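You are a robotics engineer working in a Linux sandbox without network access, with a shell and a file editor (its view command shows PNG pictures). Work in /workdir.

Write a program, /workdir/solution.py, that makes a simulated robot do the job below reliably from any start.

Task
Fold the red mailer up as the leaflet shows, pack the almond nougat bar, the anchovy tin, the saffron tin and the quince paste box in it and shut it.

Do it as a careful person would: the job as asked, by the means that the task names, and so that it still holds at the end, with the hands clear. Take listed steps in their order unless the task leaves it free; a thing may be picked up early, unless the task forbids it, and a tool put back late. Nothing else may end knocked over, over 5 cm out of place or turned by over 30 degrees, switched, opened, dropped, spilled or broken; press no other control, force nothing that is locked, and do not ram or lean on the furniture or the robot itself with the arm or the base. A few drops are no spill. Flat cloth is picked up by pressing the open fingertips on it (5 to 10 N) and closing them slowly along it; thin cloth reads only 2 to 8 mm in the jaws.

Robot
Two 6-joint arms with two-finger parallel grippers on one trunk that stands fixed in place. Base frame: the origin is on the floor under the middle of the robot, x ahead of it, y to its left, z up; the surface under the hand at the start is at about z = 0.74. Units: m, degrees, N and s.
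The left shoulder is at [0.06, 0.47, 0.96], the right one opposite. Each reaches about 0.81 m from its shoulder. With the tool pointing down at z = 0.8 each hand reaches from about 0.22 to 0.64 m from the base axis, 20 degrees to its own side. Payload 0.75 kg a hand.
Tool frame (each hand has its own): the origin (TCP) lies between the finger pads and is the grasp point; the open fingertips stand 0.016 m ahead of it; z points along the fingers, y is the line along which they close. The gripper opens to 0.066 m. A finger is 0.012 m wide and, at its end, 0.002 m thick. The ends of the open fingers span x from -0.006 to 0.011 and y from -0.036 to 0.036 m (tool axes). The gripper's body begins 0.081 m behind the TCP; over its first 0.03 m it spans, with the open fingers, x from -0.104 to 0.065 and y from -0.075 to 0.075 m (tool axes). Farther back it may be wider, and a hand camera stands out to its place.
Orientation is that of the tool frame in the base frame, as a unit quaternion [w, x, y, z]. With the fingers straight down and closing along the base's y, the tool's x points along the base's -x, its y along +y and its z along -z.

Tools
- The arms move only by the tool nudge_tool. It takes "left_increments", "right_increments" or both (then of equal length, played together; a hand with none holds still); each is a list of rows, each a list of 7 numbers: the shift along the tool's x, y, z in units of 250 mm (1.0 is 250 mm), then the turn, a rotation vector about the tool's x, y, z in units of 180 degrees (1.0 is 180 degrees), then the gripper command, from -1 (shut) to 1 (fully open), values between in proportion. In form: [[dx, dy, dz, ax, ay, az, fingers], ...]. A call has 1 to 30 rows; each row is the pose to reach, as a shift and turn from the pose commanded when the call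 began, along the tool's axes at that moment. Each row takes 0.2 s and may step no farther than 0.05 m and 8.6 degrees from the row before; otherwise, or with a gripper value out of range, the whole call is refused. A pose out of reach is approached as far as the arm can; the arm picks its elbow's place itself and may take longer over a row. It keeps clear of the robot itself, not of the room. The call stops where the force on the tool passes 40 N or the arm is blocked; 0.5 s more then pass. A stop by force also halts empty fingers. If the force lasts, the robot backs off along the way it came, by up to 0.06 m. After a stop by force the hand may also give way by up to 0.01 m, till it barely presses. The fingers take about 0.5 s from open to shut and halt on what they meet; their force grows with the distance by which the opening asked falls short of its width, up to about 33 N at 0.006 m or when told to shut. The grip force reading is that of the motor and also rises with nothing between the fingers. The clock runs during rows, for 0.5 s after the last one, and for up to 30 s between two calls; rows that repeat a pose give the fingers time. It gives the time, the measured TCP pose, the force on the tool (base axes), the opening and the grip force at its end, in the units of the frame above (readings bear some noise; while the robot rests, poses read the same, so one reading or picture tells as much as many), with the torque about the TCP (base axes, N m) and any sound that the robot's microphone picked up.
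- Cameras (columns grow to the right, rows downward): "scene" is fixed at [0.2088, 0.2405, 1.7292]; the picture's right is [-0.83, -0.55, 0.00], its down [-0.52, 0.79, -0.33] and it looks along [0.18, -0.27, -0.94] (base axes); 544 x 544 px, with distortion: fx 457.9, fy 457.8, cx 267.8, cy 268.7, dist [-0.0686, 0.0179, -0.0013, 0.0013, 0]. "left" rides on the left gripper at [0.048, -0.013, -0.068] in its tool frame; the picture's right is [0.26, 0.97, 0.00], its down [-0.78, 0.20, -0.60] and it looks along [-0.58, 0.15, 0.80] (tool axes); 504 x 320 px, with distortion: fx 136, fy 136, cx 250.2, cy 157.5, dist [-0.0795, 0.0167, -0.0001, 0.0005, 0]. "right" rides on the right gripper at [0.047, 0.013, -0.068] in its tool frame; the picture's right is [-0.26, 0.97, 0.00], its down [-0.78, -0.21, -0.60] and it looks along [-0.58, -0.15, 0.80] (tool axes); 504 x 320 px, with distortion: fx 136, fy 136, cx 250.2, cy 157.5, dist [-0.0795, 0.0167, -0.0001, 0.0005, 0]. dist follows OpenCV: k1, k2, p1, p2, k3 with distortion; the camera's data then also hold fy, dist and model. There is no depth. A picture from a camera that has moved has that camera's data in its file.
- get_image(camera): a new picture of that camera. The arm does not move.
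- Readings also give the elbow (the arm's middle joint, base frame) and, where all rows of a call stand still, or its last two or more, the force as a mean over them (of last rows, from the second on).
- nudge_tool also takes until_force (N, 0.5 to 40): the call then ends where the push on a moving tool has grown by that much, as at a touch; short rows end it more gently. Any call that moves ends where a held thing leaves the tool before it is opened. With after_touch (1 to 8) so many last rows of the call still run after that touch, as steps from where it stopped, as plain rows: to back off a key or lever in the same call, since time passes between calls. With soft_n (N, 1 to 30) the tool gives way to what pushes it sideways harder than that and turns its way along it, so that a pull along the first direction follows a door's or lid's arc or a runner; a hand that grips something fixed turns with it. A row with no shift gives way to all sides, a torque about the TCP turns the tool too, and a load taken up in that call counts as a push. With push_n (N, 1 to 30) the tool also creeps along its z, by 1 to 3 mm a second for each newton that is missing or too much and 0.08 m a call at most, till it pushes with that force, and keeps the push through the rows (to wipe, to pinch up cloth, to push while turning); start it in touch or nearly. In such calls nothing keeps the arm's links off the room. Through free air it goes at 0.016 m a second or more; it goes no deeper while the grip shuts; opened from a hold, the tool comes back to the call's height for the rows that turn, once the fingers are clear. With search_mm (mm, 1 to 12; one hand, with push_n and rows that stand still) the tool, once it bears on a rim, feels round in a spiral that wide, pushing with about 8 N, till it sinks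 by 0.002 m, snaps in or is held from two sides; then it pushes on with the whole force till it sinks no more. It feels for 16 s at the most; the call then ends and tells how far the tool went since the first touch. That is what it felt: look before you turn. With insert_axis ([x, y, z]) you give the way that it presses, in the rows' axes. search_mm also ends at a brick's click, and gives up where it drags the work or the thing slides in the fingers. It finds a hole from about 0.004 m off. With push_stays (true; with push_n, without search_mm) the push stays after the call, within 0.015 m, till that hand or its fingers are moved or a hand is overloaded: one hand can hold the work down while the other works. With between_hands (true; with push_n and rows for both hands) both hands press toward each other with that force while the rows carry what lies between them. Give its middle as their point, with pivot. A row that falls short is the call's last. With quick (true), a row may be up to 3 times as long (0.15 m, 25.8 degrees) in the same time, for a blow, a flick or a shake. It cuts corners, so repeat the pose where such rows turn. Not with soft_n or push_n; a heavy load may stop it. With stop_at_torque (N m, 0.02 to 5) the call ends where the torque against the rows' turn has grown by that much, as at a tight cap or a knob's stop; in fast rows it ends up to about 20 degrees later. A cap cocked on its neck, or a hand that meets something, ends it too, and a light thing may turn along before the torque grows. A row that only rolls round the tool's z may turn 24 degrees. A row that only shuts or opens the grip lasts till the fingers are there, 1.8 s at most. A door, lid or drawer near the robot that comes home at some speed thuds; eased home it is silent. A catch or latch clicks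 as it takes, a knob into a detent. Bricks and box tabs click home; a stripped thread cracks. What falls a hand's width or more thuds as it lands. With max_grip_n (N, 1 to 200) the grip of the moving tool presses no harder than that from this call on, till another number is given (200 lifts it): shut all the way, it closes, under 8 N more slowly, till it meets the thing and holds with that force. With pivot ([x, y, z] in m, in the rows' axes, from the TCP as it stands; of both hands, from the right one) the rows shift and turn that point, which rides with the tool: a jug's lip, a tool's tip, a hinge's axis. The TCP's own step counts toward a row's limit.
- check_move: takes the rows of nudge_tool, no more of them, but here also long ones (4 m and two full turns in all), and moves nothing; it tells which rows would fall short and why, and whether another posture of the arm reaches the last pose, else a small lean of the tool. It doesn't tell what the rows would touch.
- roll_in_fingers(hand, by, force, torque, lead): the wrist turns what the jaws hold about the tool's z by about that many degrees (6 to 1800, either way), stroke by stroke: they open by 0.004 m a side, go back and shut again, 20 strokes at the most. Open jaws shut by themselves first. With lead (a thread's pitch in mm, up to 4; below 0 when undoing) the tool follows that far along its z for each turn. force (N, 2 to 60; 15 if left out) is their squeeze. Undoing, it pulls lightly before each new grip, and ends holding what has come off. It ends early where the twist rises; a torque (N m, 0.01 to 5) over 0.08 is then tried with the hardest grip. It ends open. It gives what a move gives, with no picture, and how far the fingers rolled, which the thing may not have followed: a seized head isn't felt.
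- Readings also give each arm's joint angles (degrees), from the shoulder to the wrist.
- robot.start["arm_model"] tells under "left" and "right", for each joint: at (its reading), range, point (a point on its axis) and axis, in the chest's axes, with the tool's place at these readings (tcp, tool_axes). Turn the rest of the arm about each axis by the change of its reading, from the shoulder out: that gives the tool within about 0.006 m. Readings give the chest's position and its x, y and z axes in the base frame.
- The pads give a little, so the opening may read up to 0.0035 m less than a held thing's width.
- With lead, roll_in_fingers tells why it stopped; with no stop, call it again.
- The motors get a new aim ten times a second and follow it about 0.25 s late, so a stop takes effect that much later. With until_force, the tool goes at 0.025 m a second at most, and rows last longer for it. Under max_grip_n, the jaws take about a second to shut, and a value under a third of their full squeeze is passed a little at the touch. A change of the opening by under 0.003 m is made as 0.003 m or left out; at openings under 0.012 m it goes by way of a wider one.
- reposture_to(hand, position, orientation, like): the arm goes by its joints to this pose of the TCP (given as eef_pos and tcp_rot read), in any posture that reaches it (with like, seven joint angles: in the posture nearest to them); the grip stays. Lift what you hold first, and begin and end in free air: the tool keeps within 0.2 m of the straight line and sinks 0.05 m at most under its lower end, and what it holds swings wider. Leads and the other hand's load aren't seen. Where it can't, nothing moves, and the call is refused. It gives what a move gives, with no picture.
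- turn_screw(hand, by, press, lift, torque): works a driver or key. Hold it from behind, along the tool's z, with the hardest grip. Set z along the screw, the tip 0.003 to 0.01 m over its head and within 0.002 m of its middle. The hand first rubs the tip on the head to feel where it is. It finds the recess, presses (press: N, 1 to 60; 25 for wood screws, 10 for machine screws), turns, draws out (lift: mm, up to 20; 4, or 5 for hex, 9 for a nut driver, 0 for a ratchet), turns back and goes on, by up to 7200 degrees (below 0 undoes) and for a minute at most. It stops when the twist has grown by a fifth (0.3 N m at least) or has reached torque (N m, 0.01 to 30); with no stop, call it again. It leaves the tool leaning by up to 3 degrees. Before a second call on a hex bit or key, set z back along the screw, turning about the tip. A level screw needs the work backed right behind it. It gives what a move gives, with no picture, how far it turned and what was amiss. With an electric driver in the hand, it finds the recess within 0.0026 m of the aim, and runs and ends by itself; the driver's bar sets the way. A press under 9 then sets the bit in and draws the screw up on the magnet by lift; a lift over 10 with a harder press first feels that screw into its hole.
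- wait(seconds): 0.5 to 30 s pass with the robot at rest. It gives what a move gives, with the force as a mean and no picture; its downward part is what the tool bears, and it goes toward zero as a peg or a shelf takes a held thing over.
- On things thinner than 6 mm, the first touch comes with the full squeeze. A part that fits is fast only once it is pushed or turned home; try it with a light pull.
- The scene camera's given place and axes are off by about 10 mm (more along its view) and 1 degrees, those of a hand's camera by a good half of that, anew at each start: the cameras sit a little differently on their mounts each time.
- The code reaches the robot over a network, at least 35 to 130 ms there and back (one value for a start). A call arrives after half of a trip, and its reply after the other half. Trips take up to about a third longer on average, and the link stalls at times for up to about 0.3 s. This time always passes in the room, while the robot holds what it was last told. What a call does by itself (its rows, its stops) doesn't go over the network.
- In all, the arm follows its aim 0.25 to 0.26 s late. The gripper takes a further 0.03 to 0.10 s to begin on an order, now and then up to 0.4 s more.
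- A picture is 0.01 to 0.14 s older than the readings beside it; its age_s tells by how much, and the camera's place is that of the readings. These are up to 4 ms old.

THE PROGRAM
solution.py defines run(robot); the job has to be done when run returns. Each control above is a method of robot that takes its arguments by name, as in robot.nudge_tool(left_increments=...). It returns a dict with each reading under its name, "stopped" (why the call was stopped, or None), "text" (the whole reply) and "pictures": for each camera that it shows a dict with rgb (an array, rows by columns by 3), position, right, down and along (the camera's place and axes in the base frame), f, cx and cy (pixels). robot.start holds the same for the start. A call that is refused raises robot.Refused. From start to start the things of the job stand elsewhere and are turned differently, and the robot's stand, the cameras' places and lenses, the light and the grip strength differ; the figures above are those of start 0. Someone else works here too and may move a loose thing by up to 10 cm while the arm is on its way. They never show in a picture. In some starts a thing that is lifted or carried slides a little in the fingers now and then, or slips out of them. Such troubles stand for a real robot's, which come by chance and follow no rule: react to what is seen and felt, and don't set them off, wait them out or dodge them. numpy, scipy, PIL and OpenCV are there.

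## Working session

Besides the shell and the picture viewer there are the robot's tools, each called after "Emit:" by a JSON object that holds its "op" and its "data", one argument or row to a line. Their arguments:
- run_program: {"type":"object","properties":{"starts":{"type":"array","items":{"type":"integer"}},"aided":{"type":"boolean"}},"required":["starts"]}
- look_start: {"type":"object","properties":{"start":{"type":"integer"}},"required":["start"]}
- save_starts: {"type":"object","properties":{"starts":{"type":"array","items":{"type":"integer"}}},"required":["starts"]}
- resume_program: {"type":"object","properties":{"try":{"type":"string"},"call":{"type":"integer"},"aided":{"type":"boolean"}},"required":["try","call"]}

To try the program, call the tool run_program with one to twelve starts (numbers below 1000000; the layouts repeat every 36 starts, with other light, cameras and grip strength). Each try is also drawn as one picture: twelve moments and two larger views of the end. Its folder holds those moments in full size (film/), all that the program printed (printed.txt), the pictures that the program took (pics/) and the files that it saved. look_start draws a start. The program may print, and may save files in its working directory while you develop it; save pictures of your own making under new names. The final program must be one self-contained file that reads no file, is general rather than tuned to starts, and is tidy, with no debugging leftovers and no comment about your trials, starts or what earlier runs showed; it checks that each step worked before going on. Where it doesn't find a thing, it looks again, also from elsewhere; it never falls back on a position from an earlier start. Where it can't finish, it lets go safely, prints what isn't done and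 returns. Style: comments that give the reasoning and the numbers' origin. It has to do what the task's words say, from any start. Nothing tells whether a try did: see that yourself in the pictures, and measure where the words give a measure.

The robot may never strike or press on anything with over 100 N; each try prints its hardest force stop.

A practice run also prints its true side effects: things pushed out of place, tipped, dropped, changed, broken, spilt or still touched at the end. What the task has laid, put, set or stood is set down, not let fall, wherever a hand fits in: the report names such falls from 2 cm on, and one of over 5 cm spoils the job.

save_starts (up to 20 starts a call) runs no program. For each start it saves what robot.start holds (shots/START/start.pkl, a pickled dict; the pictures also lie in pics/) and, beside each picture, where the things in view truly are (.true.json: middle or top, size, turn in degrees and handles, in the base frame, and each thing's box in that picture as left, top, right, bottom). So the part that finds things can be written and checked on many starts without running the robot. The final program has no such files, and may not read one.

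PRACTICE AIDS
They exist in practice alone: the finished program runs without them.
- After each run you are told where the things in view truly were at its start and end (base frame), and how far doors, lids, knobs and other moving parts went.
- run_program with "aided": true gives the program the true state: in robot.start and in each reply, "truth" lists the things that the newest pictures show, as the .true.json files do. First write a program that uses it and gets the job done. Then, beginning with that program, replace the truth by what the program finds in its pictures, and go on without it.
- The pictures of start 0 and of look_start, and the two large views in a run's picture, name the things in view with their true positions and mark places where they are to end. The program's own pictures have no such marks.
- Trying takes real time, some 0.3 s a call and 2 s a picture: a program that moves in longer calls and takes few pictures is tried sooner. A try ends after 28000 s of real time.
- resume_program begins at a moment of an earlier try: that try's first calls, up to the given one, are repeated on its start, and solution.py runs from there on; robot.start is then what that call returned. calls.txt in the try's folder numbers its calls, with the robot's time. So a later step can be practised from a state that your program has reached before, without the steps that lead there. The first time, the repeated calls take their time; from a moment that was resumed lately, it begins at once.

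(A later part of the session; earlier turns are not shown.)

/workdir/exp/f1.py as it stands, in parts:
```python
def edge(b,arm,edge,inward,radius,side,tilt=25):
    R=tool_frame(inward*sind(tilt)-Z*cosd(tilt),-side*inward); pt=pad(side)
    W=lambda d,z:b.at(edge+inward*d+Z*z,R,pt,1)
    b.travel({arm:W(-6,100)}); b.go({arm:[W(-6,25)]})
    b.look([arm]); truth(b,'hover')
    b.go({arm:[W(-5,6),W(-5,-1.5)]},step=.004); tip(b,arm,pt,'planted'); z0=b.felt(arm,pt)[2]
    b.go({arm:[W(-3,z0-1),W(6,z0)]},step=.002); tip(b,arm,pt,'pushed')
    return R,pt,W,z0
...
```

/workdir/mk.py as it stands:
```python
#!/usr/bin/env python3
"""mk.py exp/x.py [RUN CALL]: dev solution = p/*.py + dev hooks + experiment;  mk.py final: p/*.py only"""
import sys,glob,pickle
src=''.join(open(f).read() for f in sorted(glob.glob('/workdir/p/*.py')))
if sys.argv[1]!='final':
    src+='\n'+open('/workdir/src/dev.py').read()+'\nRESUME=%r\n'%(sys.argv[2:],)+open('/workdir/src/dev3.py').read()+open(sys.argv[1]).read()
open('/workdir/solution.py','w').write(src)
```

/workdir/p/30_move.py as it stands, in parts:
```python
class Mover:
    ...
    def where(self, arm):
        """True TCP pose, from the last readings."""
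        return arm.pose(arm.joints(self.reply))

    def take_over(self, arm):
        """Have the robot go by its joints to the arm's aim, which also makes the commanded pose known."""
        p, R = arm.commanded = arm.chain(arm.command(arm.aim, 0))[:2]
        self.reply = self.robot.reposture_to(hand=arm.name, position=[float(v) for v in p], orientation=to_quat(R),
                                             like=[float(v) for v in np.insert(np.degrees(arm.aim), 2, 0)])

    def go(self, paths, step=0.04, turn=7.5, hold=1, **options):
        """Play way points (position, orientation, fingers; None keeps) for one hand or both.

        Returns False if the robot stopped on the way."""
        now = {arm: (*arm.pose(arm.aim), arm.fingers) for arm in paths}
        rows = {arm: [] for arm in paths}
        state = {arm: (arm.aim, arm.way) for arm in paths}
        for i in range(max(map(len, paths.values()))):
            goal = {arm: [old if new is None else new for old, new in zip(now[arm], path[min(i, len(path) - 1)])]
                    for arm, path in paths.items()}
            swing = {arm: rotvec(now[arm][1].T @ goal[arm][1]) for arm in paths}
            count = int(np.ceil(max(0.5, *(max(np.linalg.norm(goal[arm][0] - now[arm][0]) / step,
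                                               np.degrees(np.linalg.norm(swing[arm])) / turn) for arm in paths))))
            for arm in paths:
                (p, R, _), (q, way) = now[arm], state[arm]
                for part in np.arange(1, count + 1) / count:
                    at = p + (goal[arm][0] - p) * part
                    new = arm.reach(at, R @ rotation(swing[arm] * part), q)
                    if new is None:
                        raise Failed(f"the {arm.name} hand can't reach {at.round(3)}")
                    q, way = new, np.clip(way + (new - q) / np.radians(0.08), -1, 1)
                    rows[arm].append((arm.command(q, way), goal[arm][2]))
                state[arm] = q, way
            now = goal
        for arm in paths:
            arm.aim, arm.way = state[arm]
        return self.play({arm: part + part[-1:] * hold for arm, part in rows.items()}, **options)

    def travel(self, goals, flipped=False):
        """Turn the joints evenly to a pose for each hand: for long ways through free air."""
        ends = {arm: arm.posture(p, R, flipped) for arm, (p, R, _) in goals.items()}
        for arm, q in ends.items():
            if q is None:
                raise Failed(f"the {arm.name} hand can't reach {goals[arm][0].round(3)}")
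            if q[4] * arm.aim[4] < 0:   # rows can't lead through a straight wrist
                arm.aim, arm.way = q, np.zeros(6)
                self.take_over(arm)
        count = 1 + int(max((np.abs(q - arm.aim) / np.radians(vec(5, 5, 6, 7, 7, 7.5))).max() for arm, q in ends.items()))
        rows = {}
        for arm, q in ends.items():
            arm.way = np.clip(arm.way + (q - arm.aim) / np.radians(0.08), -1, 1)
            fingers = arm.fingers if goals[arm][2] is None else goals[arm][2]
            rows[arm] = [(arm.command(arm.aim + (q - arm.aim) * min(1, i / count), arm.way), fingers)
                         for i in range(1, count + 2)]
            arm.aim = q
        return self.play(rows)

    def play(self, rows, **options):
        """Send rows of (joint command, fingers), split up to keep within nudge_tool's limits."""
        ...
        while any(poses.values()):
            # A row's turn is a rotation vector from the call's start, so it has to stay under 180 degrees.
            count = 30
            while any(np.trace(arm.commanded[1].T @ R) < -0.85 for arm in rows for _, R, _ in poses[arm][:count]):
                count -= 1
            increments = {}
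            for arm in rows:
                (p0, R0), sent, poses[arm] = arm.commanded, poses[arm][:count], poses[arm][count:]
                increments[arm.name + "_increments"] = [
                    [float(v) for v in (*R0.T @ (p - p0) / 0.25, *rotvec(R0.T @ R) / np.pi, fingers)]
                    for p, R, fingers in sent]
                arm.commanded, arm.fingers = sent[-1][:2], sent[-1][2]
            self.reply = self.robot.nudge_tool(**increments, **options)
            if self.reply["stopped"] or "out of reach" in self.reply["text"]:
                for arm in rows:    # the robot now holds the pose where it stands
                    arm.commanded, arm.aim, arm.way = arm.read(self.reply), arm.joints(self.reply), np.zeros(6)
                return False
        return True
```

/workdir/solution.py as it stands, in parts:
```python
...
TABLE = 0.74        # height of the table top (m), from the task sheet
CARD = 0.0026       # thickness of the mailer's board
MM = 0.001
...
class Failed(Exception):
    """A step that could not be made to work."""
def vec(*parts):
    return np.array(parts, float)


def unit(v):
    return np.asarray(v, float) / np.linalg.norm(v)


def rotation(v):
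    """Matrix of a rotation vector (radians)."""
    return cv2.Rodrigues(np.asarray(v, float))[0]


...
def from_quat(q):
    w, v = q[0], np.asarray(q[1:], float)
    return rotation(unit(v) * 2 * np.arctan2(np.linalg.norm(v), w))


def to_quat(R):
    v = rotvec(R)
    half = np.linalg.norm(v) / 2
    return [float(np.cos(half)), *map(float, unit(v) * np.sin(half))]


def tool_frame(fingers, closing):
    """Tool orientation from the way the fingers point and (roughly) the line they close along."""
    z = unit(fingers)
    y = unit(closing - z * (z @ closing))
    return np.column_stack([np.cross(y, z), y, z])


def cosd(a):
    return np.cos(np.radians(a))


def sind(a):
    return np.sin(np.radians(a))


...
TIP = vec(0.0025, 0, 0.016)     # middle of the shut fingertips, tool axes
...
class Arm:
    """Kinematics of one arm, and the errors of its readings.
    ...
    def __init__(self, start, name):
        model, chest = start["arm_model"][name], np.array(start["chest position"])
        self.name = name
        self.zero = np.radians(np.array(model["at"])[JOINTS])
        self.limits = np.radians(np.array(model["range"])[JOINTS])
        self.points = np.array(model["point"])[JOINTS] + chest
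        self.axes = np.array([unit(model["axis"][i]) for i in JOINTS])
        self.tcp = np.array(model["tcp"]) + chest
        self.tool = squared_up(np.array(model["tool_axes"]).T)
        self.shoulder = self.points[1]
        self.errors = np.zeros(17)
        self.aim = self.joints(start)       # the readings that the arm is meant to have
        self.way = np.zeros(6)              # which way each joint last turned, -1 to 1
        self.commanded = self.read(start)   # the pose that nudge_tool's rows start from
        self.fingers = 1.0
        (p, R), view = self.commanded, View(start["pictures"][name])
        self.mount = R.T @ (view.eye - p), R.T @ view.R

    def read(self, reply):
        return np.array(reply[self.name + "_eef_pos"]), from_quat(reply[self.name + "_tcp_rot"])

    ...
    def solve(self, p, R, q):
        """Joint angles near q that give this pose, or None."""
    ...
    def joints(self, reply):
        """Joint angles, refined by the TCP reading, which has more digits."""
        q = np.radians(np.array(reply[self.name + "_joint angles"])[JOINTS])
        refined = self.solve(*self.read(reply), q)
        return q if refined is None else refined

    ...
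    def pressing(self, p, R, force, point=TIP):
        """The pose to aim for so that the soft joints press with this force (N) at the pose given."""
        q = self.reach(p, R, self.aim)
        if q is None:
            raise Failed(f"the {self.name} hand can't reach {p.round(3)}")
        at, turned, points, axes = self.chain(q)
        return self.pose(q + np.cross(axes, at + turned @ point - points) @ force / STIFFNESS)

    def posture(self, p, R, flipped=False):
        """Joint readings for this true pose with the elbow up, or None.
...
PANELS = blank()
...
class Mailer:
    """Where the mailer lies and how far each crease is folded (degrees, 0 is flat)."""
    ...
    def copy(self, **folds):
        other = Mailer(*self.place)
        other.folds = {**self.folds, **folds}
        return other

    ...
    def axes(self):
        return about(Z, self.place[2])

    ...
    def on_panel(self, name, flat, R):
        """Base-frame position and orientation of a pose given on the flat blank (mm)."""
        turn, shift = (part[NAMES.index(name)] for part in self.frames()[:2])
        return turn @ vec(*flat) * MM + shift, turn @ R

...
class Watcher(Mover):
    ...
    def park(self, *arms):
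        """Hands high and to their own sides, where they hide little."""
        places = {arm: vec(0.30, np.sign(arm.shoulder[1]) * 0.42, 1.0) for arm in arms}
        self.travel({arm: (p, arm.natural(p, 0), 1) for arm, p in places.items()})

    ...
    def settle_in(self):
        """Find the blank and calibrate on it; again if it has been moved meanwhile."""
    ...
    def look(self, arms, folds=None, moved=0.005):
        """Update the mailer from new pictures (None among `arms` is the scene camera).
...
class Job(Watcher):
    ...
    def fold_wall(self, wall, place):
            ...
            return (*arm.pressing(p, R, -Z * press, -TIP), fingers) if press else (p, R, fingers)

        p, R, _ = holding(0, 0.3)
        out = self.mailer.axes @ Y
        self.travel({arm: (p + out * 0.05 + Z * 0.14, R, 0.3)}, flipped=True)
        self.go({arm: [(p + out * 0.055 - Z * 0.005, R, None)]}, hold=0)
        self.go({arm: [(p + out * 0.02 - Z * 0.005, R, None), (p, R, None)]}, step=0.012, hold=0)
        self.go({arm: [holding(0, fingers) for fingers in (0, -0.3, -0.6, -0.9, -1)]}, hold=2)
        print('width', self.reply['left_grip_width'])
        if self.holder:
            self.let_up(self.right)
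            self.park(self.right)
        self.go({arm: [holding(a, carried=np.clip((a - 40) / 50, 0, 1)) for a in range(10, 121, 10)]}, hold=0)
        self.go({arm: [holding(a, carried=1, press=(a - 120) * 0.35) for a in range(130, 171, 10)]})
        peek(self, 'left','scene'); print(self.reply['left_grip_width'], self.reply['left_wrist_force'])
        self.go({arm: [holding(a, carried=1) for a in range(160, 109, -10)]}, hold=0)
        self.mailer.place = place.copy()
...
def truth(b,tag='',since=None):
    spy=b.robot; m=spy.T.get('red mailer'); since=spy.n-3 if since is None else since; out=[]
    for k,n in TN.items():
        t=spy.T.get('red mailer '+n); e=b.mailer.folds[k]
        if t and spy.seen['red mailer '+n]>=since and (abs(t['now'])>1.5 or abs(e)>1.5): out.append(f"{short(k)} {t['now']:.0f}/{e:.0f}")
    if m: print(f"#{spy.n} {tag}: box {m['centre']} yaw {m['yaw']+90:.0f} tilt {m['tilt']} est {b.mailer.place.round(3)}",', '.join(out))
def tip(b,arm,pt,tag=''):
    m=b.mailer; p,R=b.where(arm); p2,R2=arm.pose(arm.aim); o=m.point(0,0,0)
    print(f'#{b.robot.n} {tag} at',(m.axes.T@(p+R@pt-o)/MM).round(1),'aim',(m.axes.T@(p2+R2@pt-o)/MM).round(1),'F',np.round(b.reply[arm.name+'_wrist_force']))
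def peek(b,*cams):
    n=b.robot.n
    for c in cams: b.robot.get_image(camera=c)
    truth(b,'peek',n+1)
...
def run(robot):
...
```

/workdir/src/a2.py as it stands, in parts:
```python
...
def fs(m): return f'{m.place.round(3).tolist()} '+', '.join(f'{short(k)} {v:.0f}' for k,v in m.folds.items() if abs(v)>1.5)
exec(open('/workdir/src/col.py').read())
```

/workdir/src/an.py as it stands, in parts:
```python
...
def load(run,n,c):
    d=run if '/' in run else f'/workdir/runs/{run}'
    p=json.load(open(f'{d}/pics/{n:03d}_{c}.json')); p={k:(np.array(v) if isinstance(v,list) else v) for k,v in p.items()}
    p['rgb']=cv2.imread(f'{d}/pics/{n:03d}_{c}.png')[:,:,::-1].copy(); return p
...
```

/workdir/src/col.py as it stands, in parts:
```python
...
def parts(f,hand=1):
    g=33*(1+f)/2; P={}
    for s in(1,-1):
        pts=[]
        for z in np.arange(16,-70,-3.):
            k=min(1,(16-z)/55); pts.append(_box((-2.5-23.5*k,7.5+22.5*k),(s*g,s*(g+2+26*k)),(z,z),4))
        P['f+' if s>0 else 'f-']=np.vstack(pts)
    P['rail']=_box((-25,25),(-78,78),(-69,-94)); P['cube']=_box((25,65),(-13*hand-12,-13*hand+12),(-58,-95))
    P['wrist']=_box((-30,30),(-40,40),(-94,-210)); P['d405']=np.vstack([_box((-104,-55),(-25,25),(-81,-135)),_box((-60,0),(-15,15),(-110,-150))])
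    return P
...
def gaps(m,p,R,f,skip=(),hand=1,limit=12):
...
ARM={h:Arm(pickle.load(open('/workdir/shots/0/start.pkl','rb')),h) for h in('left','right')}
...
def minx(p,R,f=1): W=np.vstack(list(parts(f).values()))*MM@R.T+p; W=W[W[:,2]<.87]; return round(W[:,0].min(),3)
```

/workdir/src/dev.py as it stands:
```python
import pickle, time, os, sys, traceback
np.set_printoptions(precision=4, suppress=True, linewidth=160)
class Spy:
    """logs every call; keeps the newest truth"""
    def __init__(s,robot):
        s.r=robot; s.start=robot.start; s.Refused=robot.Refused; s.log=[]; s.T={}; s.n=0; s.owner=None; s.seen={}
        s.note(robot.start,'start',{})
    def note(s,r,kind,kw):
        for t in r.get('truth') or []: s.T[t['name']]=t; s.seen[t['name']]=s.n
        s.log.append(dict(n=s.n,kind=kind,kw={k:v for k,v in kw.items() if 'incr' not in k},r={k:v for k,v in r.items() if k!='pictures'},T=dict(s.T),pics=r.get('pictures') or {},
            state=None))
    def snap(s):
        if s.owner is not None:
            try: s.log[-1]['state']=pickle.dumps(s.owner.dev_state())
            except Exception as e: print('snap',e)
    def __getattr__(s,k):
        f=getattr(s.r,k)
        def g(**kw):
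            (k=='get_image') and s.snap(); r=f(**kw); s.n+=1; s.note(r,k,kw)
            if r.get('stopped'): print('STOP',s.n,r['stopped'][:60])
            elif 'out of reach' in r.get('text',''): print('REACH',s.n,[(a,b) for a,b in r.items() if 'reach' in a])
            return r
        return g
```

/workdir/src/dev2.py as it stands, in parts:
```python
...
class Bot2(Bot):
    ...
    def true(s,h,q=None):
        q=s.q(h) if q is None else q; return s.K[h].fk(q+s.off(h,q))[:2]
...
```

View /workdir/v/leaf.png

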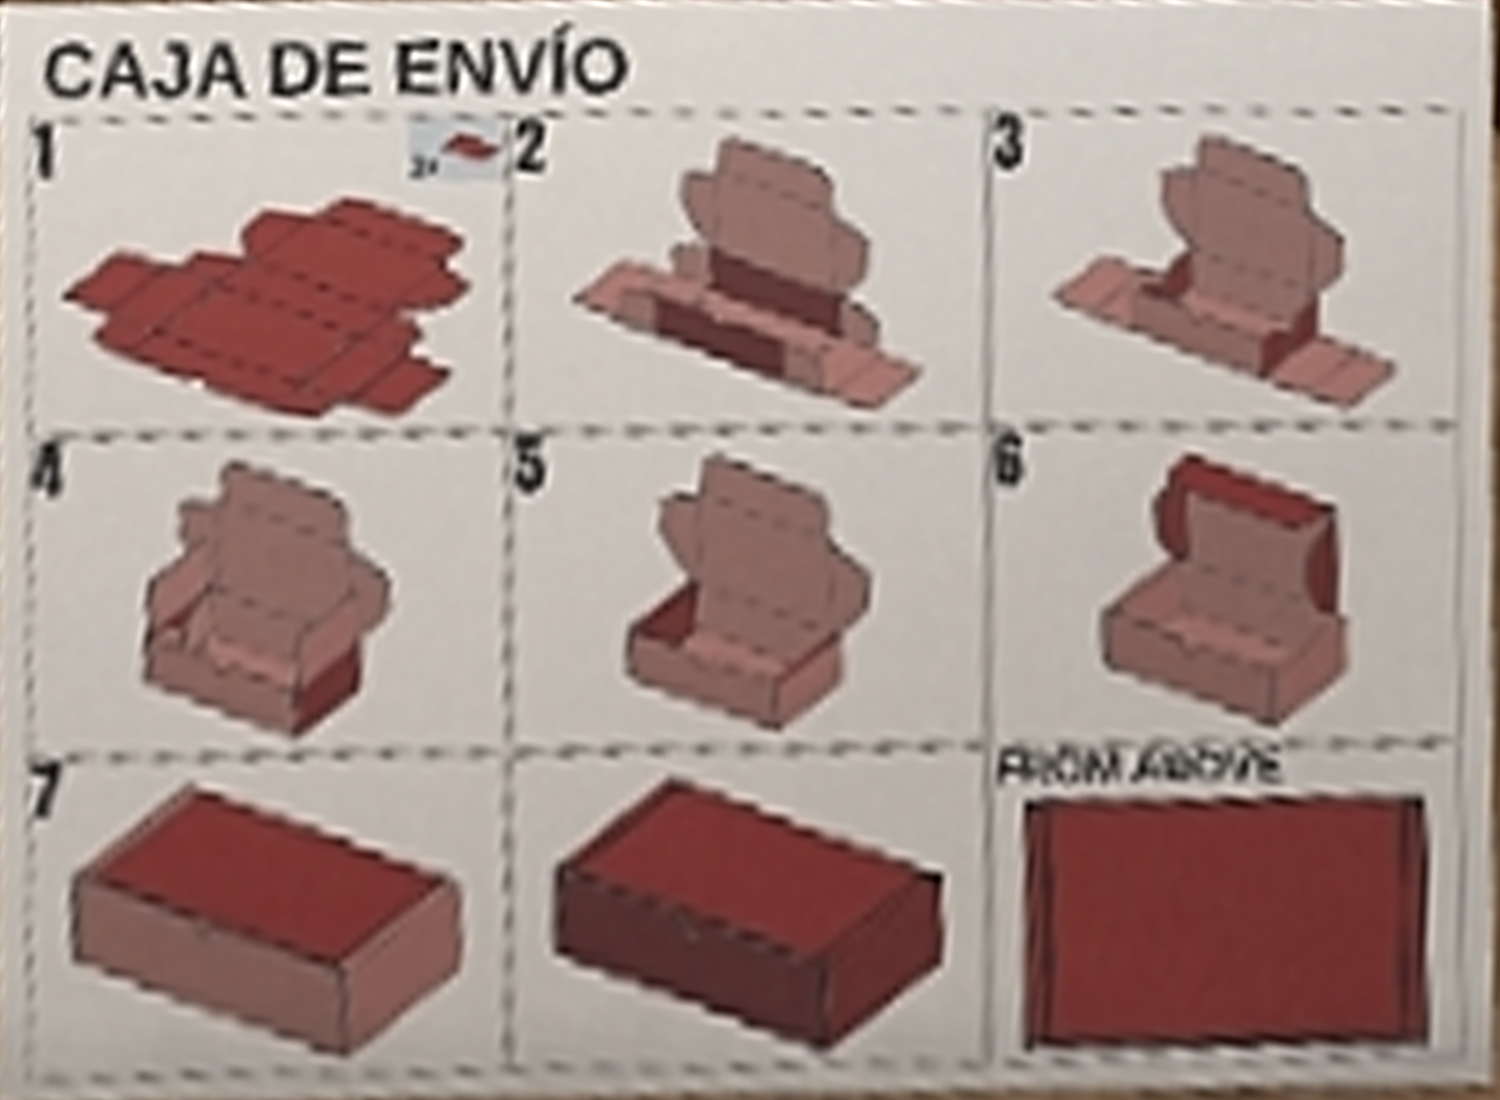

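View /workdir/runs/022_start0/film.png

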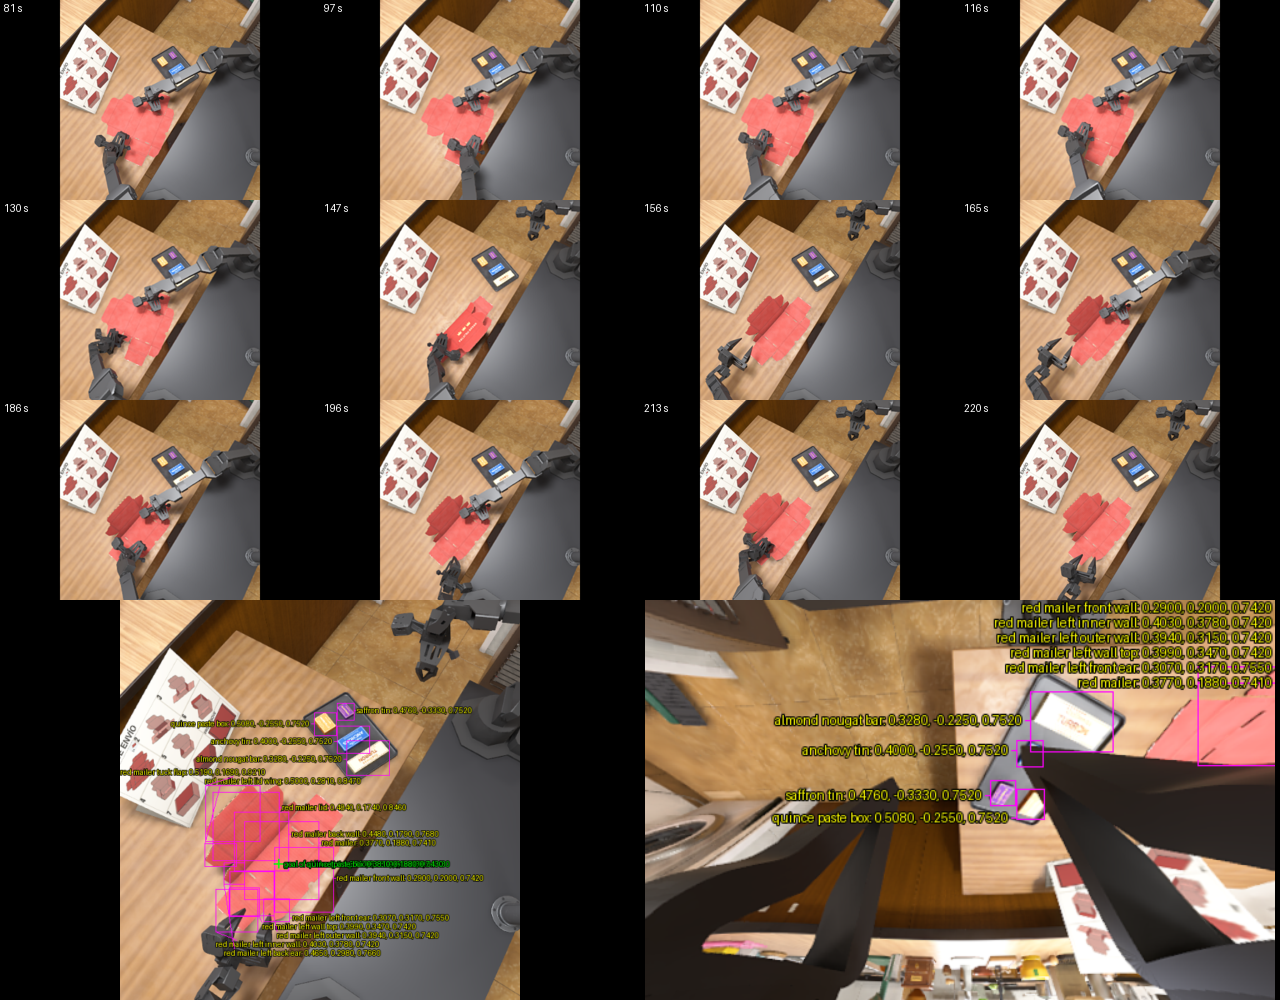

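```bash
cd /workdir
python3 - <<'E'
import re
s=open('/workdir/p/30_move.py').read()
s=s.replace('''        """Play way points (position, orientation, fingers; None keeps) for one hand or both.

        Returns False if the robot stopped on the way."""''','''        """Play way points (position, orientation, fingers; None keeps) for one hand or both."""''')
s=s.replace("        return self.play({arm: part","        self.play({arm: part").replace("        return self.play(rows)","        self.play(rows)")
s=s.replace('''                return False
        return True
''','''                raise Failed(self.reply["stopped"] or "a pose was out of reach")
''')
open('/workdir/p/30_move.py','w').write(s)
E
cat > p/70_fold.py <<'E'


# ---------------------------------------------------------------- folding
# The board's creases keep about 0.56 of a bend beyond 12 degrees, so a panel that is to stay
# square has to be bent nearly double.

OPEN = 0.066
SIDES = {"left": 1, "right": -1}
WALLS = {"back": 1, "front": -1}
RIM_HEIGHT = 60.6   # mm: top of a finished side wall


def pad(side, opening=OPEN):
    """The end of one finger's pad, in tool axes."""
    return TIP + Y * side * opening / 2


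def jaws(opening):
    """The gripper command for an opening (m)."""
    return float(np.clip(2 * opening / OPEN - 1, -1, 1))


class Job(Watcher):

    def __init__(self, robot):
        super().__init__(robot)
        self.holding = None     # the arm that presses the mailer down
        self.locked = set()     # the sides whose tabs are home

    def at(self, place, R, point, fingers=None):
        """Way point that puts the tool's `point` at `place` (mm), with both place and R in mailer axes."""
        R = self.mailer.axes @ R
        return self.mailer.point(*place) - R @ point, R, fingers

    def felt(self, arm, point):
        """Where the tool's `point` is, in mailer axes (mm)."""
        p, R = self.where(arm)
        return self.mailer.axes.T @ (p + R @ point - self.mailer.point(0, 0, 0)) / MM

    def rise(self, arm, height=0.13, fingers=None):
        p, R = arm.pose(arm.aim)
        self.go({arm: [(vec(*p[:2], max(p[2], TABLE + height)), R, fingers)]}, hold=0)

    def press(self, arm, p, R, force):
        """Bring the fingertips down on what lies at this pose."""
        self.go({arm: [(p + Z * 0.012, R, None)]}, hold=0)
        self.go({arm: [(p + Z * 0.001, R, None), (*arm.pressing(p, R, -Z * force), None)]}, step=0.004)

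    def hold_down(self, arm, side, force=14):
        """Press both fingertips on one side's flap, or on its rim, so that the mailer can't slide or turn."""
        if self.holding:
            return
        s, done = SIDES[side], side in self.locked
        # On the rim the wide side of the gripper is turned outward, to leave room for the other hand.
        spot, roll = (vec(0, s * 93, RIM_HEIGHT), -1) if done else (vec(0, s * 185, CARD / MM), 1)
        for tilt in range(5, 56, 5):
            p, R, _ = self.at(spot, tool_frame(-Y * s * sind(tilt) - Z * cosd(tilt), X * s * roll), TIP + X * 0.005 * roll)
            q = arm.posture(p - Z * 0.015, R)
            if q is not None and q[1] < arm.limits[1, 1] - 0.05:
                break
        self.travel({arm: (p + Z * 0.08 + self.mailer.axes @ Y * s * 0.03, R, 1)})
        self.press(arm, p, R, force)
        self.holding = arm

    def let_up(self):
        if self.holding:
            arm, self.holding = self.holding, None
            p, R = self.where(arm)
            self.go({arm: [(p + Z * 0.008, R, None)]}, step=0.006, hold=0)
            self.go({arm: [(p + Z * 0.09 - R[:, 2] * 0.04, R, None)]}, hold=0)
            self.park(arm)

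    def drag(self, place):
        """Slide the mailer to a place, with the open fingertips pressed on its floor."""
        arm, start = self.left, self.mailer.place.copy()

        def pose(part, roll, force=0):
            mailer = Mailer(*(start + (place - start) * part))
            R = mailer.axes @ tool_frame(-Z, X * roll)
            p = mailer.point(-12 * (self.mailer.folds["front"] < 30), 0, CARD / MM) - R @ TIP
            return (p, R) if not force else arm.pressing(p, R, -Z * force)

        # Of the two ways to hold the hand, take the one that keeps the wrist's roll in its range.
        turn = np.radians(place[2] - start[2])
        roll = min((1, -1), key=lambda roll: 9 if (q := arm.posture(*pose(0, roll))) is None else abs(q[5] + turn / 2))
        p, R = pose(0, roll)
        over = p + Z * 0.12 - self.mailer.axes @ X * 0.04
        self.travel({arm: (over + Z * 0.13, R, 0.5)})
        self.go({arm: [(over, R, None), (p + Z * 0.07, R, None)]}, hold=0)
        self.press(arm, p, R, 8)
        count = 2 + int(max(np.linalg.norm((place - start)[:2]) / 0.015, abs(place[2] - start[2]) / 6))
        self.go({arm: [(*pose(part, roll, 8), None) for part in np.arange(1, count + 1) / count]}, hold=2)
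        self.mailer.place = place.copy()
        p, R = self.where(arm)
        self.go({arm: [(p + Z * 0.008, R, None)]}, step=0.006, hold=0)
        over = p + Z * 0.12 - self.mailer.axes @ X * 0.04
        self.go({arm: [(p + Z * 0.07, R, None), (over, R, 1)]})
        self.look([arm, None], moved=0.015)
        self.rise(arm, 0.25)

    def peel(self, arm, edge, inward, radius, finger, force=5):
        """Lift a flat flap by 60 degrees: push a fingertip against its cut edge, and carry that up by friction."""
        R, point = tool_frame(inward * sind(18) - Z * cosd(18), -finger * inward), pad(finger)
        at = lambda ahead, z: self.at(edge + inward * ahead + Z * z, R, point, 1)
        height = lambda: self.felt(arm, point)[2]
        self.travel({arm: at(-50, 140)})
        self.go({arm: [at(-15, 50)]})
        self.look([arm])
        # The edge is only 2.6 mm high, so the table is felt for first, and then met again lightly:
        # a fingertip that presses on it sticks.
        self.go({arm: [at(-5, 14)]}, hold=0)
        self.go({arm: [at(-4, 6), at(-4, -0.8)]}, step=0.005)
        table = height()
        self.go({arm: [at(-4, 10)]}, hold=0)
        self.go({arm: [at(-4, table + 2.5)]}, step=0.004)
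        low = 2 * table + 2.9 - height()
        self.go({arm: [at(-4, low)]}, step=0.002)
        # Pushing with the waist joint alone leaves the height as it is.
        way = unit(np.cross(Z, at(0, 0)[0] - arm.shoulder))
        way *= np.sign(way @ self.mailer.axes @ inward)
        pushing = lambda ahead, z, push: (*arm.pressing(*at(ahead, z)[:2], push, point), 1)
        for _ in range(3):
            self.go({arm: [pushing(-4, low, way * (force + 1))]}, step=0.003)
            tip(self, arm, point, f'pushed table {table:.1f}')
            if (self.felt(arm, point) - edge) @ inward > -1.2:
                break
            low += 0.4
        self.go({arm: [pushing(radius * (1 - cosd(a)), table + radius * sind(a), force * (way * cosd(a) - Z * sind(a) / 2))
                       for a in range(4, 61, 4)]}, step=0.003, hold=0)
        return R

    def lift_ear(self, wall):
        """Bend a flat wall's left ear up, so that the fingers can get under it."""
        arm, ear, x = self.left, f"left {wall} ear", WALLS[wall] * 80
        self.hold_down(self.right, "right")
        R = self.peel(arm, vec(x, 149.7, 0), -Y, 55, 1)
        self.go({arm: [self.at(vec(x, 158, 60), R, pad(1)), self.at(vec(x, 165, 75), R, pad(1))]}, step=0.015)
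        self.mailer.folds[ear] = 25
        self.look([arm], {ear: 20})

    def fold_wall(self, wall, place):
        """Clamp a wall's raised left ear and turn the wall over, while the table bears the floor.

        Once the wall stands, the mailer is carried along to `place`."""
        arm, ear, k = self.left, f"left {wall} ear", WALLS[wall]
        start, grip = self.mailer.place.copy(), tool_frame(-Y * cosd(20) - X * k * sind(20), -Z * k)

        def holding(angle, fingers=-1.0, carried=1.0, press=0.0):
            # The ear's own crease is bent so that the gripper's body stays off the table.
            bend = np.interp(angle, (0, 30, 60, 90, 120, 150, 170), (52, 48, 35, 0, -30, -38, -40))
            mailer = self.mailer.copy(**{wall: angle, ear: bend})
            mailer.place = start + (place - start) * carried
            p, R = mailer.on_panel(ear, (k * 90, 112, -1.3 * (fingers > -1)), grip)
            p = p - R @ pad(k, OPEN * (1 + fingers) / 2) + Z * 0.007 * sind(angle) ** 4
            return (*arm.pressing(p, R, -Z * press, -TIP), fingers) if press else (p, R, fingers)

        p, R, _ = holding(0, 0.3, 0)
        out = self.mailer.axes @ Y
        self.go({arm: [(arm.pose(arm.aim)[0] + out * 0.05 + Z * 0.1, None, None)]}, hold=0)
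        self.travel({arm: (p + out * 0.07 + Z * 0.14, R, 0.3)}, flipped=True)
        self.go({arm: [(p + out * 0.055 - Z * 0.005, R, None)]}, hold=0)
        self.go({arm: [(p + out * 0.02 - Z * 0.005, R, None), (p, R, None)]}, step=0.012, hold=0)
        self.go({arm: [holding(0, fingers, 0) for fingers in (0, -0.3, -0.6, -0.9, -1)]}, hold=2)
        print('width', self.reply['left_grip_width'])
        self.let_up()
        self.go({arm: [holding(a, carried=np.clip((a - 40) / 50, 0, 1)) for a in range(10, 121, 10)]}, hold=0)
        self.go({arm: [holding(a, press=(a - 120) * 0.35) for a in range(130, 171, 10)]})
        peek(self, 'left','scene'); print(self.reply['left_grip_width'], self.reply['left_wrist_force'])
        self.go({arm: [holding(a) for a in range(160, 109, -10)]}, hold=0)
        self.mailer.place = place.copy()
        p, R, _ = holding(110)
        back = p - R[:, 2] * 0.06
        self.go({arm: [(p, R, -0.7), (p, R, -0.4), (back, R, None), (back + Z * 0.1, R, 1)]}, step=0.015)
        self.mailer.folds.update({wall: 80, ear: -5})
        self.look([arm, None], {wall: 10, ear: 20}, 0.02)

    def crease(self, arm, panel, height, radius, dip):
        """Fold an ear or a wing from the side: sweep it round with one fingertip, then pinch it to its wall."""
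        wall, (_, y), (_, s), _ = PANELS[panel]
        k = WALLS.get(wall, 1)
        # The gripper's wide side is up, and the finger nearer to the box's middle does the pushing.
        grip, finger = tool_frame(-Y * s * cosd(dip) - X * k * sind(dip), -Z * s * k), -s * k

        def at(out, inside, opening):
            p, R = self.mailer.on_panel(wall, (k * height, y + s * out, inside), grip)
            return p - R @ pad(finger, opening * MM), R, jaws(opening * MM)

        def around(angle, opening):
            return at(radius * cosd(angle) - 2 * sind(angle), radius * sind(angle) - 2 * cosd(angle), opening)

        first = self.mailer.folds[panel]
        # The finger's back is a wedge of 25 degrees, so it has to start that much behind the panel.
        behind = min(first - 45, 30)
        p, R, _ = outside = at(75, radius * sind(behind) - 5, 20)
        self.travel({arm: (p + Z * 0.06 - R[:, 2] * 0.03, R, jaws(0.02))}, flipped=self.flip)
        self.go({arm: [outside]})
        self.look([arm])
        self.go({arm: [at(75, radius * sind(behind) - 5, 20), at(radius + 8, radius * sind(behind) - 5, 20)]}, step=0.02, hold=0)
        self.go({arm: [around(a, 45) for a in np.arange(behind + 10, 121, 12)]}, hold=0)
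        peek(self, arm.name)
        self.go({arm: [around(135, 32), around(150, 20), around(165, 8), at(-radius, 1, 0)]}, hold=3)
        peek(self, arm.name); print(self.reply[arm.name + '_grip_width'])
        self.go({arm: [around(150, 25), around(120, 40), around(90, 45), at(25, radius, 45), at(75, radius, 45)]}, step=0.015)
        self.mailer.folds[panel] = 85
        self.look([arm], {panel: 15, wall: 5})

    def on_flap(self, side, outer, curl, depth, R, point, fingers):
        """Way point with the tool's `point` on the back of the inner wall, `depth` mm in from its edge."""
        mailer = self.mailer.copy(**{side + " outer": outer, side + " rim": curl / 2, side + " inner": curl / 2})
        p = mailer.on_panel(side + " inner", (-6, SIDES[side] * (218.7 - depth), -1.3), R)[0]
        return p - self.mailer.axes @ R @ point, self.mailer.axes @ R, fingers

    def curl_flap(self, side):
        """Raise a flat side flap and curl it over, so that it stays standing."""
        arm, s = self.left, SIDES[side]
        # The gripper's wide side is turned away from the lid.
        R = self.peel(arm, vec(-6, s * 218.7, 0), -Y * s, 60, -s)
        peek(self, 'left')
        at = lambda outer, curl, depth: self.on_flap(side, outer, curl, depth, R, pad(-s), 1)
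        self.go({arm: [at(0, 72, 10), at(8, 80, 15), at(25, 82, 15), at(45, 85, 15)]}, step=0.008, hold=0)
        peek(self, 'left')
        self.go({arm: [at(60, 88, 15), at(75, 92, 15), at(88, 100, 15), at(90, 120, 15)]}, step=0.012)
        peek(self, 'left')
        p, R, _ = at(45, 60, 15)
        self.go({arm: [at(85, 95, 15), at(65, 75, 15), (p, R, 1), (p + Z * 0.06 + self.mailer.axes @ Y * s * 0.02, R, 1)]}, step=0.02)
        self.mailer.folds.update({side + " outer": 42, side + " rim": 26, side + " inner": 26})
        self.look([arm, None], {side + " outer": 10, side + " rim": 6, side + " inner": 6})

    def roll_flap(self, side):
        """Push the standing flap over the ears with one fingertip, then pinch its tabs home."""
        arm, s, folds = self.left, SIDES[side], self.mailer.folds
        R = tool_frame(-Z, -Y * s)
        at = lambda outer, curl, opening=66, depth=15: self.on_flap(side, outer, curl, depth, R, pad(s, opening * MM), jaws(opening * MM))
        outer, curl = folds[side + " outer"], folds[side + " rim"] + folds[side + " inner"]
        p, turned, _ = at(outer, curl)
        out = self.mailer.axes @ Y * s
        self.travel({arm: (p + out * 0.035 + Z * 0.06, turned, 1)})
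        self.go({arm: [(p + out * 0.025, turned, 1)]}, hold=0)
        self.go({arm: [at(outer + 8, curl + 15), at(62, 85), at(75, 92), at(86, 102), at(90, 115), at(90, 130, 62)]}, step=0.012, hold=0)
        peek(self, 'left')
        self.go({arm: [at(90, 140, 48), at(90, 150, 35), at(90, 160, 25), at(90, 170, 16), at(90, 180, 0)]}, step=0.008, hold=3)
        peek(self, 'left'); print(self.reply['left_grip_width'], self.reply['text'][-300:])
        p, turned = arm.pose(arm.aim)
        self.go({arm: [(p, turned, -0.5), (p, turned, 0), (p + Z * 0.07, turned, 0), (p + Z * 0.12 + out * 0.03, turned, 1)]}, step=0.02)
        folds.update({side + " outer": 90, side + " rim": 90, side + " inner": 90})
        self.look([arm, None], {side + " outer": 10, side + " rim": 10, side + " inner": 10})
E
cat > dry.py <<'E'
#!/usr/bin/env python3
"""dry.py [-g] START...: run solution.py on a kinematic stand-in (catches reach errors and typos); -g prints clearances"""
import sys,pickle,json,os,numpy as np
sys.path.insert(0,'/workdir'); import solution as S
G='-g' in sys.argv; args=[a for a in sys.argv[1:] if a!='-g']
if G:
    exec(open('/workdir/src/col.py').read(),S.__dict__)
class Fake:
    class Refused(Exception): pass
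    def __init__(s,n):
        s.start=pickle.load(open(f'/workdir/shots/{n}/start.pkl','rb')); T={}
        for c in('scene','left','right'):
            for t in json.load(open(f'/workdir/shots/{n}/pics/000_{c}.true.json'))['things']: T[t['name']]=t
        s.start['truth']=list(T.values()); s.r=dict(s.start); s.r['stopped']=None; s.r['text']=''; s.A={h:S.Arm(s.start,h) for h in('left','right')}; s.t=0; s.worst={}
    def put(s,h,p,R,q=None,f=1):
        a=s.A[h]; q=a.solve(p,R,a.aim if q is None else q); a.aim=q; a.commanded=(p,R)
        s.r=dict(s.r); s.r[h+'_eef_pos']=list(p); s.r[h+'_tcp_rot']=S.to_quat(R); s.r[h+'_joint angles']=list(np.insert(np.degrees(q),2,0)); s.r['time']=s.t
        if G and p[2]<1.0:
            for w in S.gaps(s.b.mailer,p,R,f,hand=1 if h=='left' else -1,limit=5).split():
                k,v=w.split(':'); s.worst[k]=min(s.worst.get(k,99),int(v))
            if p[2]<.86 and S.minx(p,R,f)<.22: s.worst['minx']=min(s.worst.get('minx',9),S.minx(p,R,f))
            if abs(q[4])<.2: s.worst['J5']=min(s.worst.get('J5',99),round(abs(np.degrees(q[4]))))
    def tell(s,h):
        fr=sys._getframe(); names=[]
        while fr: 
            if fr.f_code.co_filename.endswith('solution.py') and fr.f_code.co_name not in('g','go','play','run','main','travel','take_over'): names.append(f'{fr.f_code.co_name}:{fr.f_lineno}')
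            fr=fr.f_back
        w={k:v for k,v in s.worst.items() if not(k[0]=='f' and 'table' in k)}
        if G and (w or h[0]=='*'): print(' ',names[::-1][:2],h,np.degrees(s.A[h.strip('*')].aim).round().astype(int).tolist(),' '.join(f'{k}:{v}' for k,v in w.items()))
        s.worst={}
    def nudge_tool(s,**k):
        for h in s.A:
            rows=k.get(h+'_increments')
            if rows:
                p,R=s.A[h].commanded; assert len(rows)<=30
                for r in rows: r=np.array(r); s.put(h,p+R@r[:3]*.25,R@S.rotation(r[3:6]*np.pi),f=r[6])
                n=len(rows); s.r[h+'_grip_width']=max(.002,.033*(r[6]+1)); s.tell(h)
        s.t+=.2*n+.6; return s.r
    def reposture_to(s,hand,position,orientation,like=None):
        s.t+=2; s.put(hand,np.array(position),S.from_quat(orientation),np.radians(like)[S.JOINTS]); s.tell('*'+hand); return s.r
    def get_image(s,camera): return dict(pictures={camera:s.start['pictures'][camera]})
    def wait(s,seconds): s.t+=seconds; return s.r
os.chdir('/tmp'); S.tip=S.peek=S.truth=lambda *a,**k:None; S.RESUME=[]
for n in args:
    f=Fake(int(n)); m=[t for t in f.start["truth"] if t["name"]=="red mailer"][0]
    S.Job.settle_in=lambda b:(setattr(f,'b',b),setattr(b,"mailer",S.Mailer(*m["centre"][:2],m["yaw"]+90)),b.park(b.left,b.right)); S.Job.look=lambda *a,**k:None; S.run(f); print('start',n,'sim time',round(f.t))
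E
sed -i "s/P\['rail'\]=_box((-25,25),(-78,78),(-69,-94)); P\['cube'\]=_box((25,65),(-13\*hand-12,-13\*hand+12),(-58,-95))/P['rail']=_box((-25,25),(-76,76),(-75,-100)); P['cube']=_box((25,65),(-13*hand-12,-13*hand+12),(-66,-95))/" src/col.py
cat > exp/g1.py <<'E'
def main(b):
    L,Rr=b.left,b.right; b.flip=False
    b.settle_in(); truth(b,'start',0)
    y=max(.17,b.mailer.place[1]+.02) if b.mailer.place[1]<.25 else .24
    b.lift_ear('back'); truth(b)
    b.fold_wall('back',vec(.41,y,-20)); truth(b)
    b.park(L); b.drag(vec(.41,y,-20)); truth(b,'drag')
    b.lift_ear('front'); truth(b)
    b.fold_wall('front',vec(.41,y,-20)); truth(b)
    b.park(L); b.drag(vec(.38,y,10)); truth(b,'drag')
    b.hold_down(Rr,'right')
    b.crease(L,'left back ear',97,23,20); truth(b)
    b.crease(L,'left front ear',97,23,20); truth(b)
    b.rise(L,.15); b.curl_flap('left'); truth(b)
    b.roll_flap('left'); truth(b)
E
python3 mk.py exp/g1.py && time python3 dry.py -g 0
```

```text
  ['fold_wall:882'] *left [2, 17, 103, -139, -78, 169] 
  ['fold_wall:884'] left [11, 38, 101, -130, -60, 160] f+/LBE:-4
  ['fold_wall:885'] left [9, 39, 103, -130, -59, 157] f+/LBE:4
width 0.002
0.002 [-1.3, 0.4, 0.1]
^
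  File "/workdir/solution.py", line 1047, in main
    b.fold_wall('back',vec(.41,y,-20)); truth(b)
    ~~~~~~~~~~~^^^^^^^^^^^^^^^^^^^^^^^
  File "/workdir/solution.py", line 895, in fold_wall
    self.go({arm: [(p, R, -0.7), (p, R, -0.4), (back, R, None), (back + Z * 0.1, R, 1)]}, step=0.015)
    ~~~~~~~^^^^^^^^^^^^^^^^^^^^^^^^^^^^^^^^^^^^^^^^^^^^^^^^^^^^^^^^^^^^^^^^^^^^^^^^^^^^^^^^^^^^^^^^^^
  File "/workdir/solution.py", line 1021, in g
    b.robot.snap(); return f(b,*a,**k)
                           ~^^^^^^^^^^
  File "/workdir/solution.py", line 231, in go
    raise Failed(f"the {arm.name} hand can't reach {at.round(3)}")
solution.Failed: the left hand can't reach [0.533 0.314 0.813]

real 3
start 0 sim time 58
real	0m3.665s
user	0m3.637s
sys	0m0.126s
```

```bash
cd /workdir && cat > /tmp/t1.py <<'E'
exec(open('/workdir/src/a2.py').read())
A=ARM['left']
def holding(m,wall,angle,d=20):
    k=WALLS[wall]; ear=f'left {wall} ear'; grip=tool_frame(-Y*cosd(d)-X*k*sind(d),-Z*k)
    bend=np.interp(angle,(0,30,60,90,120,150,170),(52,48,35,0,-30,-38,-40))
    mm=m.copy(**{wall:angle,ear:bend}); p,R=mm.on_panel(ear,(k*90,112,0),grip); return mm,p-R@TIP+Z*.007*sind(angle)**4,R
for wall in('back','front'):
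  for pl in((.41,.17,-20),(.38,.17,0),(.35,.1,10),(.28,.30,-15)):
    m=Mailer(*pl); print(wall,pl)
    if wall=='front': m.folds['back']=82
    q=None
    for a in(0,30,60,90,110,130,150,170):
        mm,p,R=holding(m,wall,a)
        q=A.posture(p,R,True) if q is None else A.solve(p,R,q)
        print('  ',a,None if q is None else np.degrees(q).round().astype(int).tolist(),minx(p,R,-1),gaps(mm,p,R,-1,skip=(f'left {wall} ear',),limit=6))
E
python3 /tmp/t1.py
```

```text
back (0.41, 0.17, -20)
   0 None 0.516 
   30 [11, 49, 77, -136, -65, 129] 0.47 
   60 [6, 45, 94, -110, -61, 78] 0.431 
   90 [3, 60, 72, -116, -89, 45] 0.458 
   110 [5, 63, 61, -126, -95, 27] 0.474 
   130 [7, 56, 70, -133, -86, 5] 0.451 
   150 [7, 47, 87, -129, -69, -18] 0.4 
   170 [6, 42, 102, -114, -56, -49] 0.37 
back (0.38, 0.17, 0)
   0 [8, 49, 82, -139, -73, 160] 0.439 
   30 [9, 34, 110, -120, -45, 122] 0.386 
   60 [5, 33, 125, -81, -49, 56] 0.343 
   90 [-2, 45, 110, -100, -73, 26] 0.363 
   110 [0, 45, 103, -114, -74, 11] 0.372 
   130 [3, 40, 107, -118, -65, -6] 0.361 
   150 [5, 33, 119, -109, -51, -31] 0.309 
   170 [7, 32, 131, -81, -44, -71] 0.269 
back (0.35, 0.1, 10)
   0 [16, 41, 100, -127, -57, 161] 0.38 
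   30 [21, 28, 123, -97, -31, 117] 0.327 
   60 [22, 29, 138, -44, -46, 41] 0.283 
   90 [10, 40, 128, -74, -67, 11] 0.294 
   110 [10, 39, 122, -91, -63, 1] 0.306 
   130 [14, 33, 124, -95, -53, -13] 0.301 
   150 [20, 28, 132, -78, -41, -41] 0.246 
   170 [27, 29, 141, -41, -41, -85] 0.206 
back (0.28, 0.3, -15)
   0 [-1, 42, 97, -152, -76, 141] 0.375 
   30 [-7, 29, 120, -133, -56, 103] 0.327 
   60 [-18, 32, 129, -113, -61, 52] 0.286 
   90 [-18, 45, 111, -128, -84, 20] 0.312 
   110 [-14, 44, 106, -137, -85, 1] 0.326 
   130 [-12, 37, 113, -139, -75, -19] 0.306 
   150 [-14, 31, 124, -133, -62, -43] 0.255 
   170 [-19, 30, 135, -117, -55, -76] 0.224 
front (0.41, 0.17, -20)
   0 [6, 27, 137, -93, -40, -89] 0.234 
   30 [8, 31, 116, -134, -57, -28] 0.293 
   60 [5, 44, 96, -138, -82, 1] 0.38 
   90 [-2, 47, 105, -119, -82, 26] 0.347 
   110 [-2, 41, 115, -110, -71, 46] 0.33 
   130 [2, 37, 115, -114, -62, 75] 0.341 
   150 [5, 39, 105, -128, -65, 106] 0.37 
   170 [8, 47, 90, -138, -77, 131] 0.397 
front (0.38, 0.17, 0)
   0 [25, 23, 158, -35, -42, -114] 0.138 
   30 [13, 20, 141, -104, -40, -37] 0.197 
   60 [5, 32, 127, -118, -63, -8] 0.269 
   90 [-3, 39, 136, -95, -70, 5] 0.245 
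   110 [0, 35, 144, -79, -64, 22] 0.228 
   130 [5, 28, 143, -80, -52, 53] 0.249 
   150 [6, 28, 134, -101, -49, 92] 0.276 
   170 [6, 35, 121, -119, -58, 123] 0.305 
front (0.35, 0.1, 10)
   0 [63, 23, 153, 15, -38, -115] 0.079 
   30 [39, 18, 146, -64, -30, -45] 0.141 
   60 [23, 29, 139, -87, -54, -15] 0.204 
   90 [22, 40, 149, -56, -75, -8] 0.177 
   110 [32, 36, 154, -34, -73, 15] 0.156 
   130 [34, 27, 152, -35, -53, 43] 0.189 
   150 [28, 25, 144, -62, -42, 80] 0.214 
   170 [22, 31, 133, -90, -47, 115] 0.247 
front (0.28, 0.3, -15)
   0 [-39, 23, 161, -109, -41, -119] 0.086 
   30 [-21, 18, 147, -141, -50, -52] 0.145 
   60 [-18, 31, 130, -150, -71, -19] 0.229 
   90 [-31, 40, 131, -138, -77, 6] 0.198 
   110 [-35, 35, 139, -130, -68, 26] 0.182 
   130 [-29, 28, 142, -128, -60, 52] 0.195 
   150 [-21, 27, 136, -136, -59, 83] 0.224 
   170 [-14, 33, 126, -145, -65, 109] 0.251 
```

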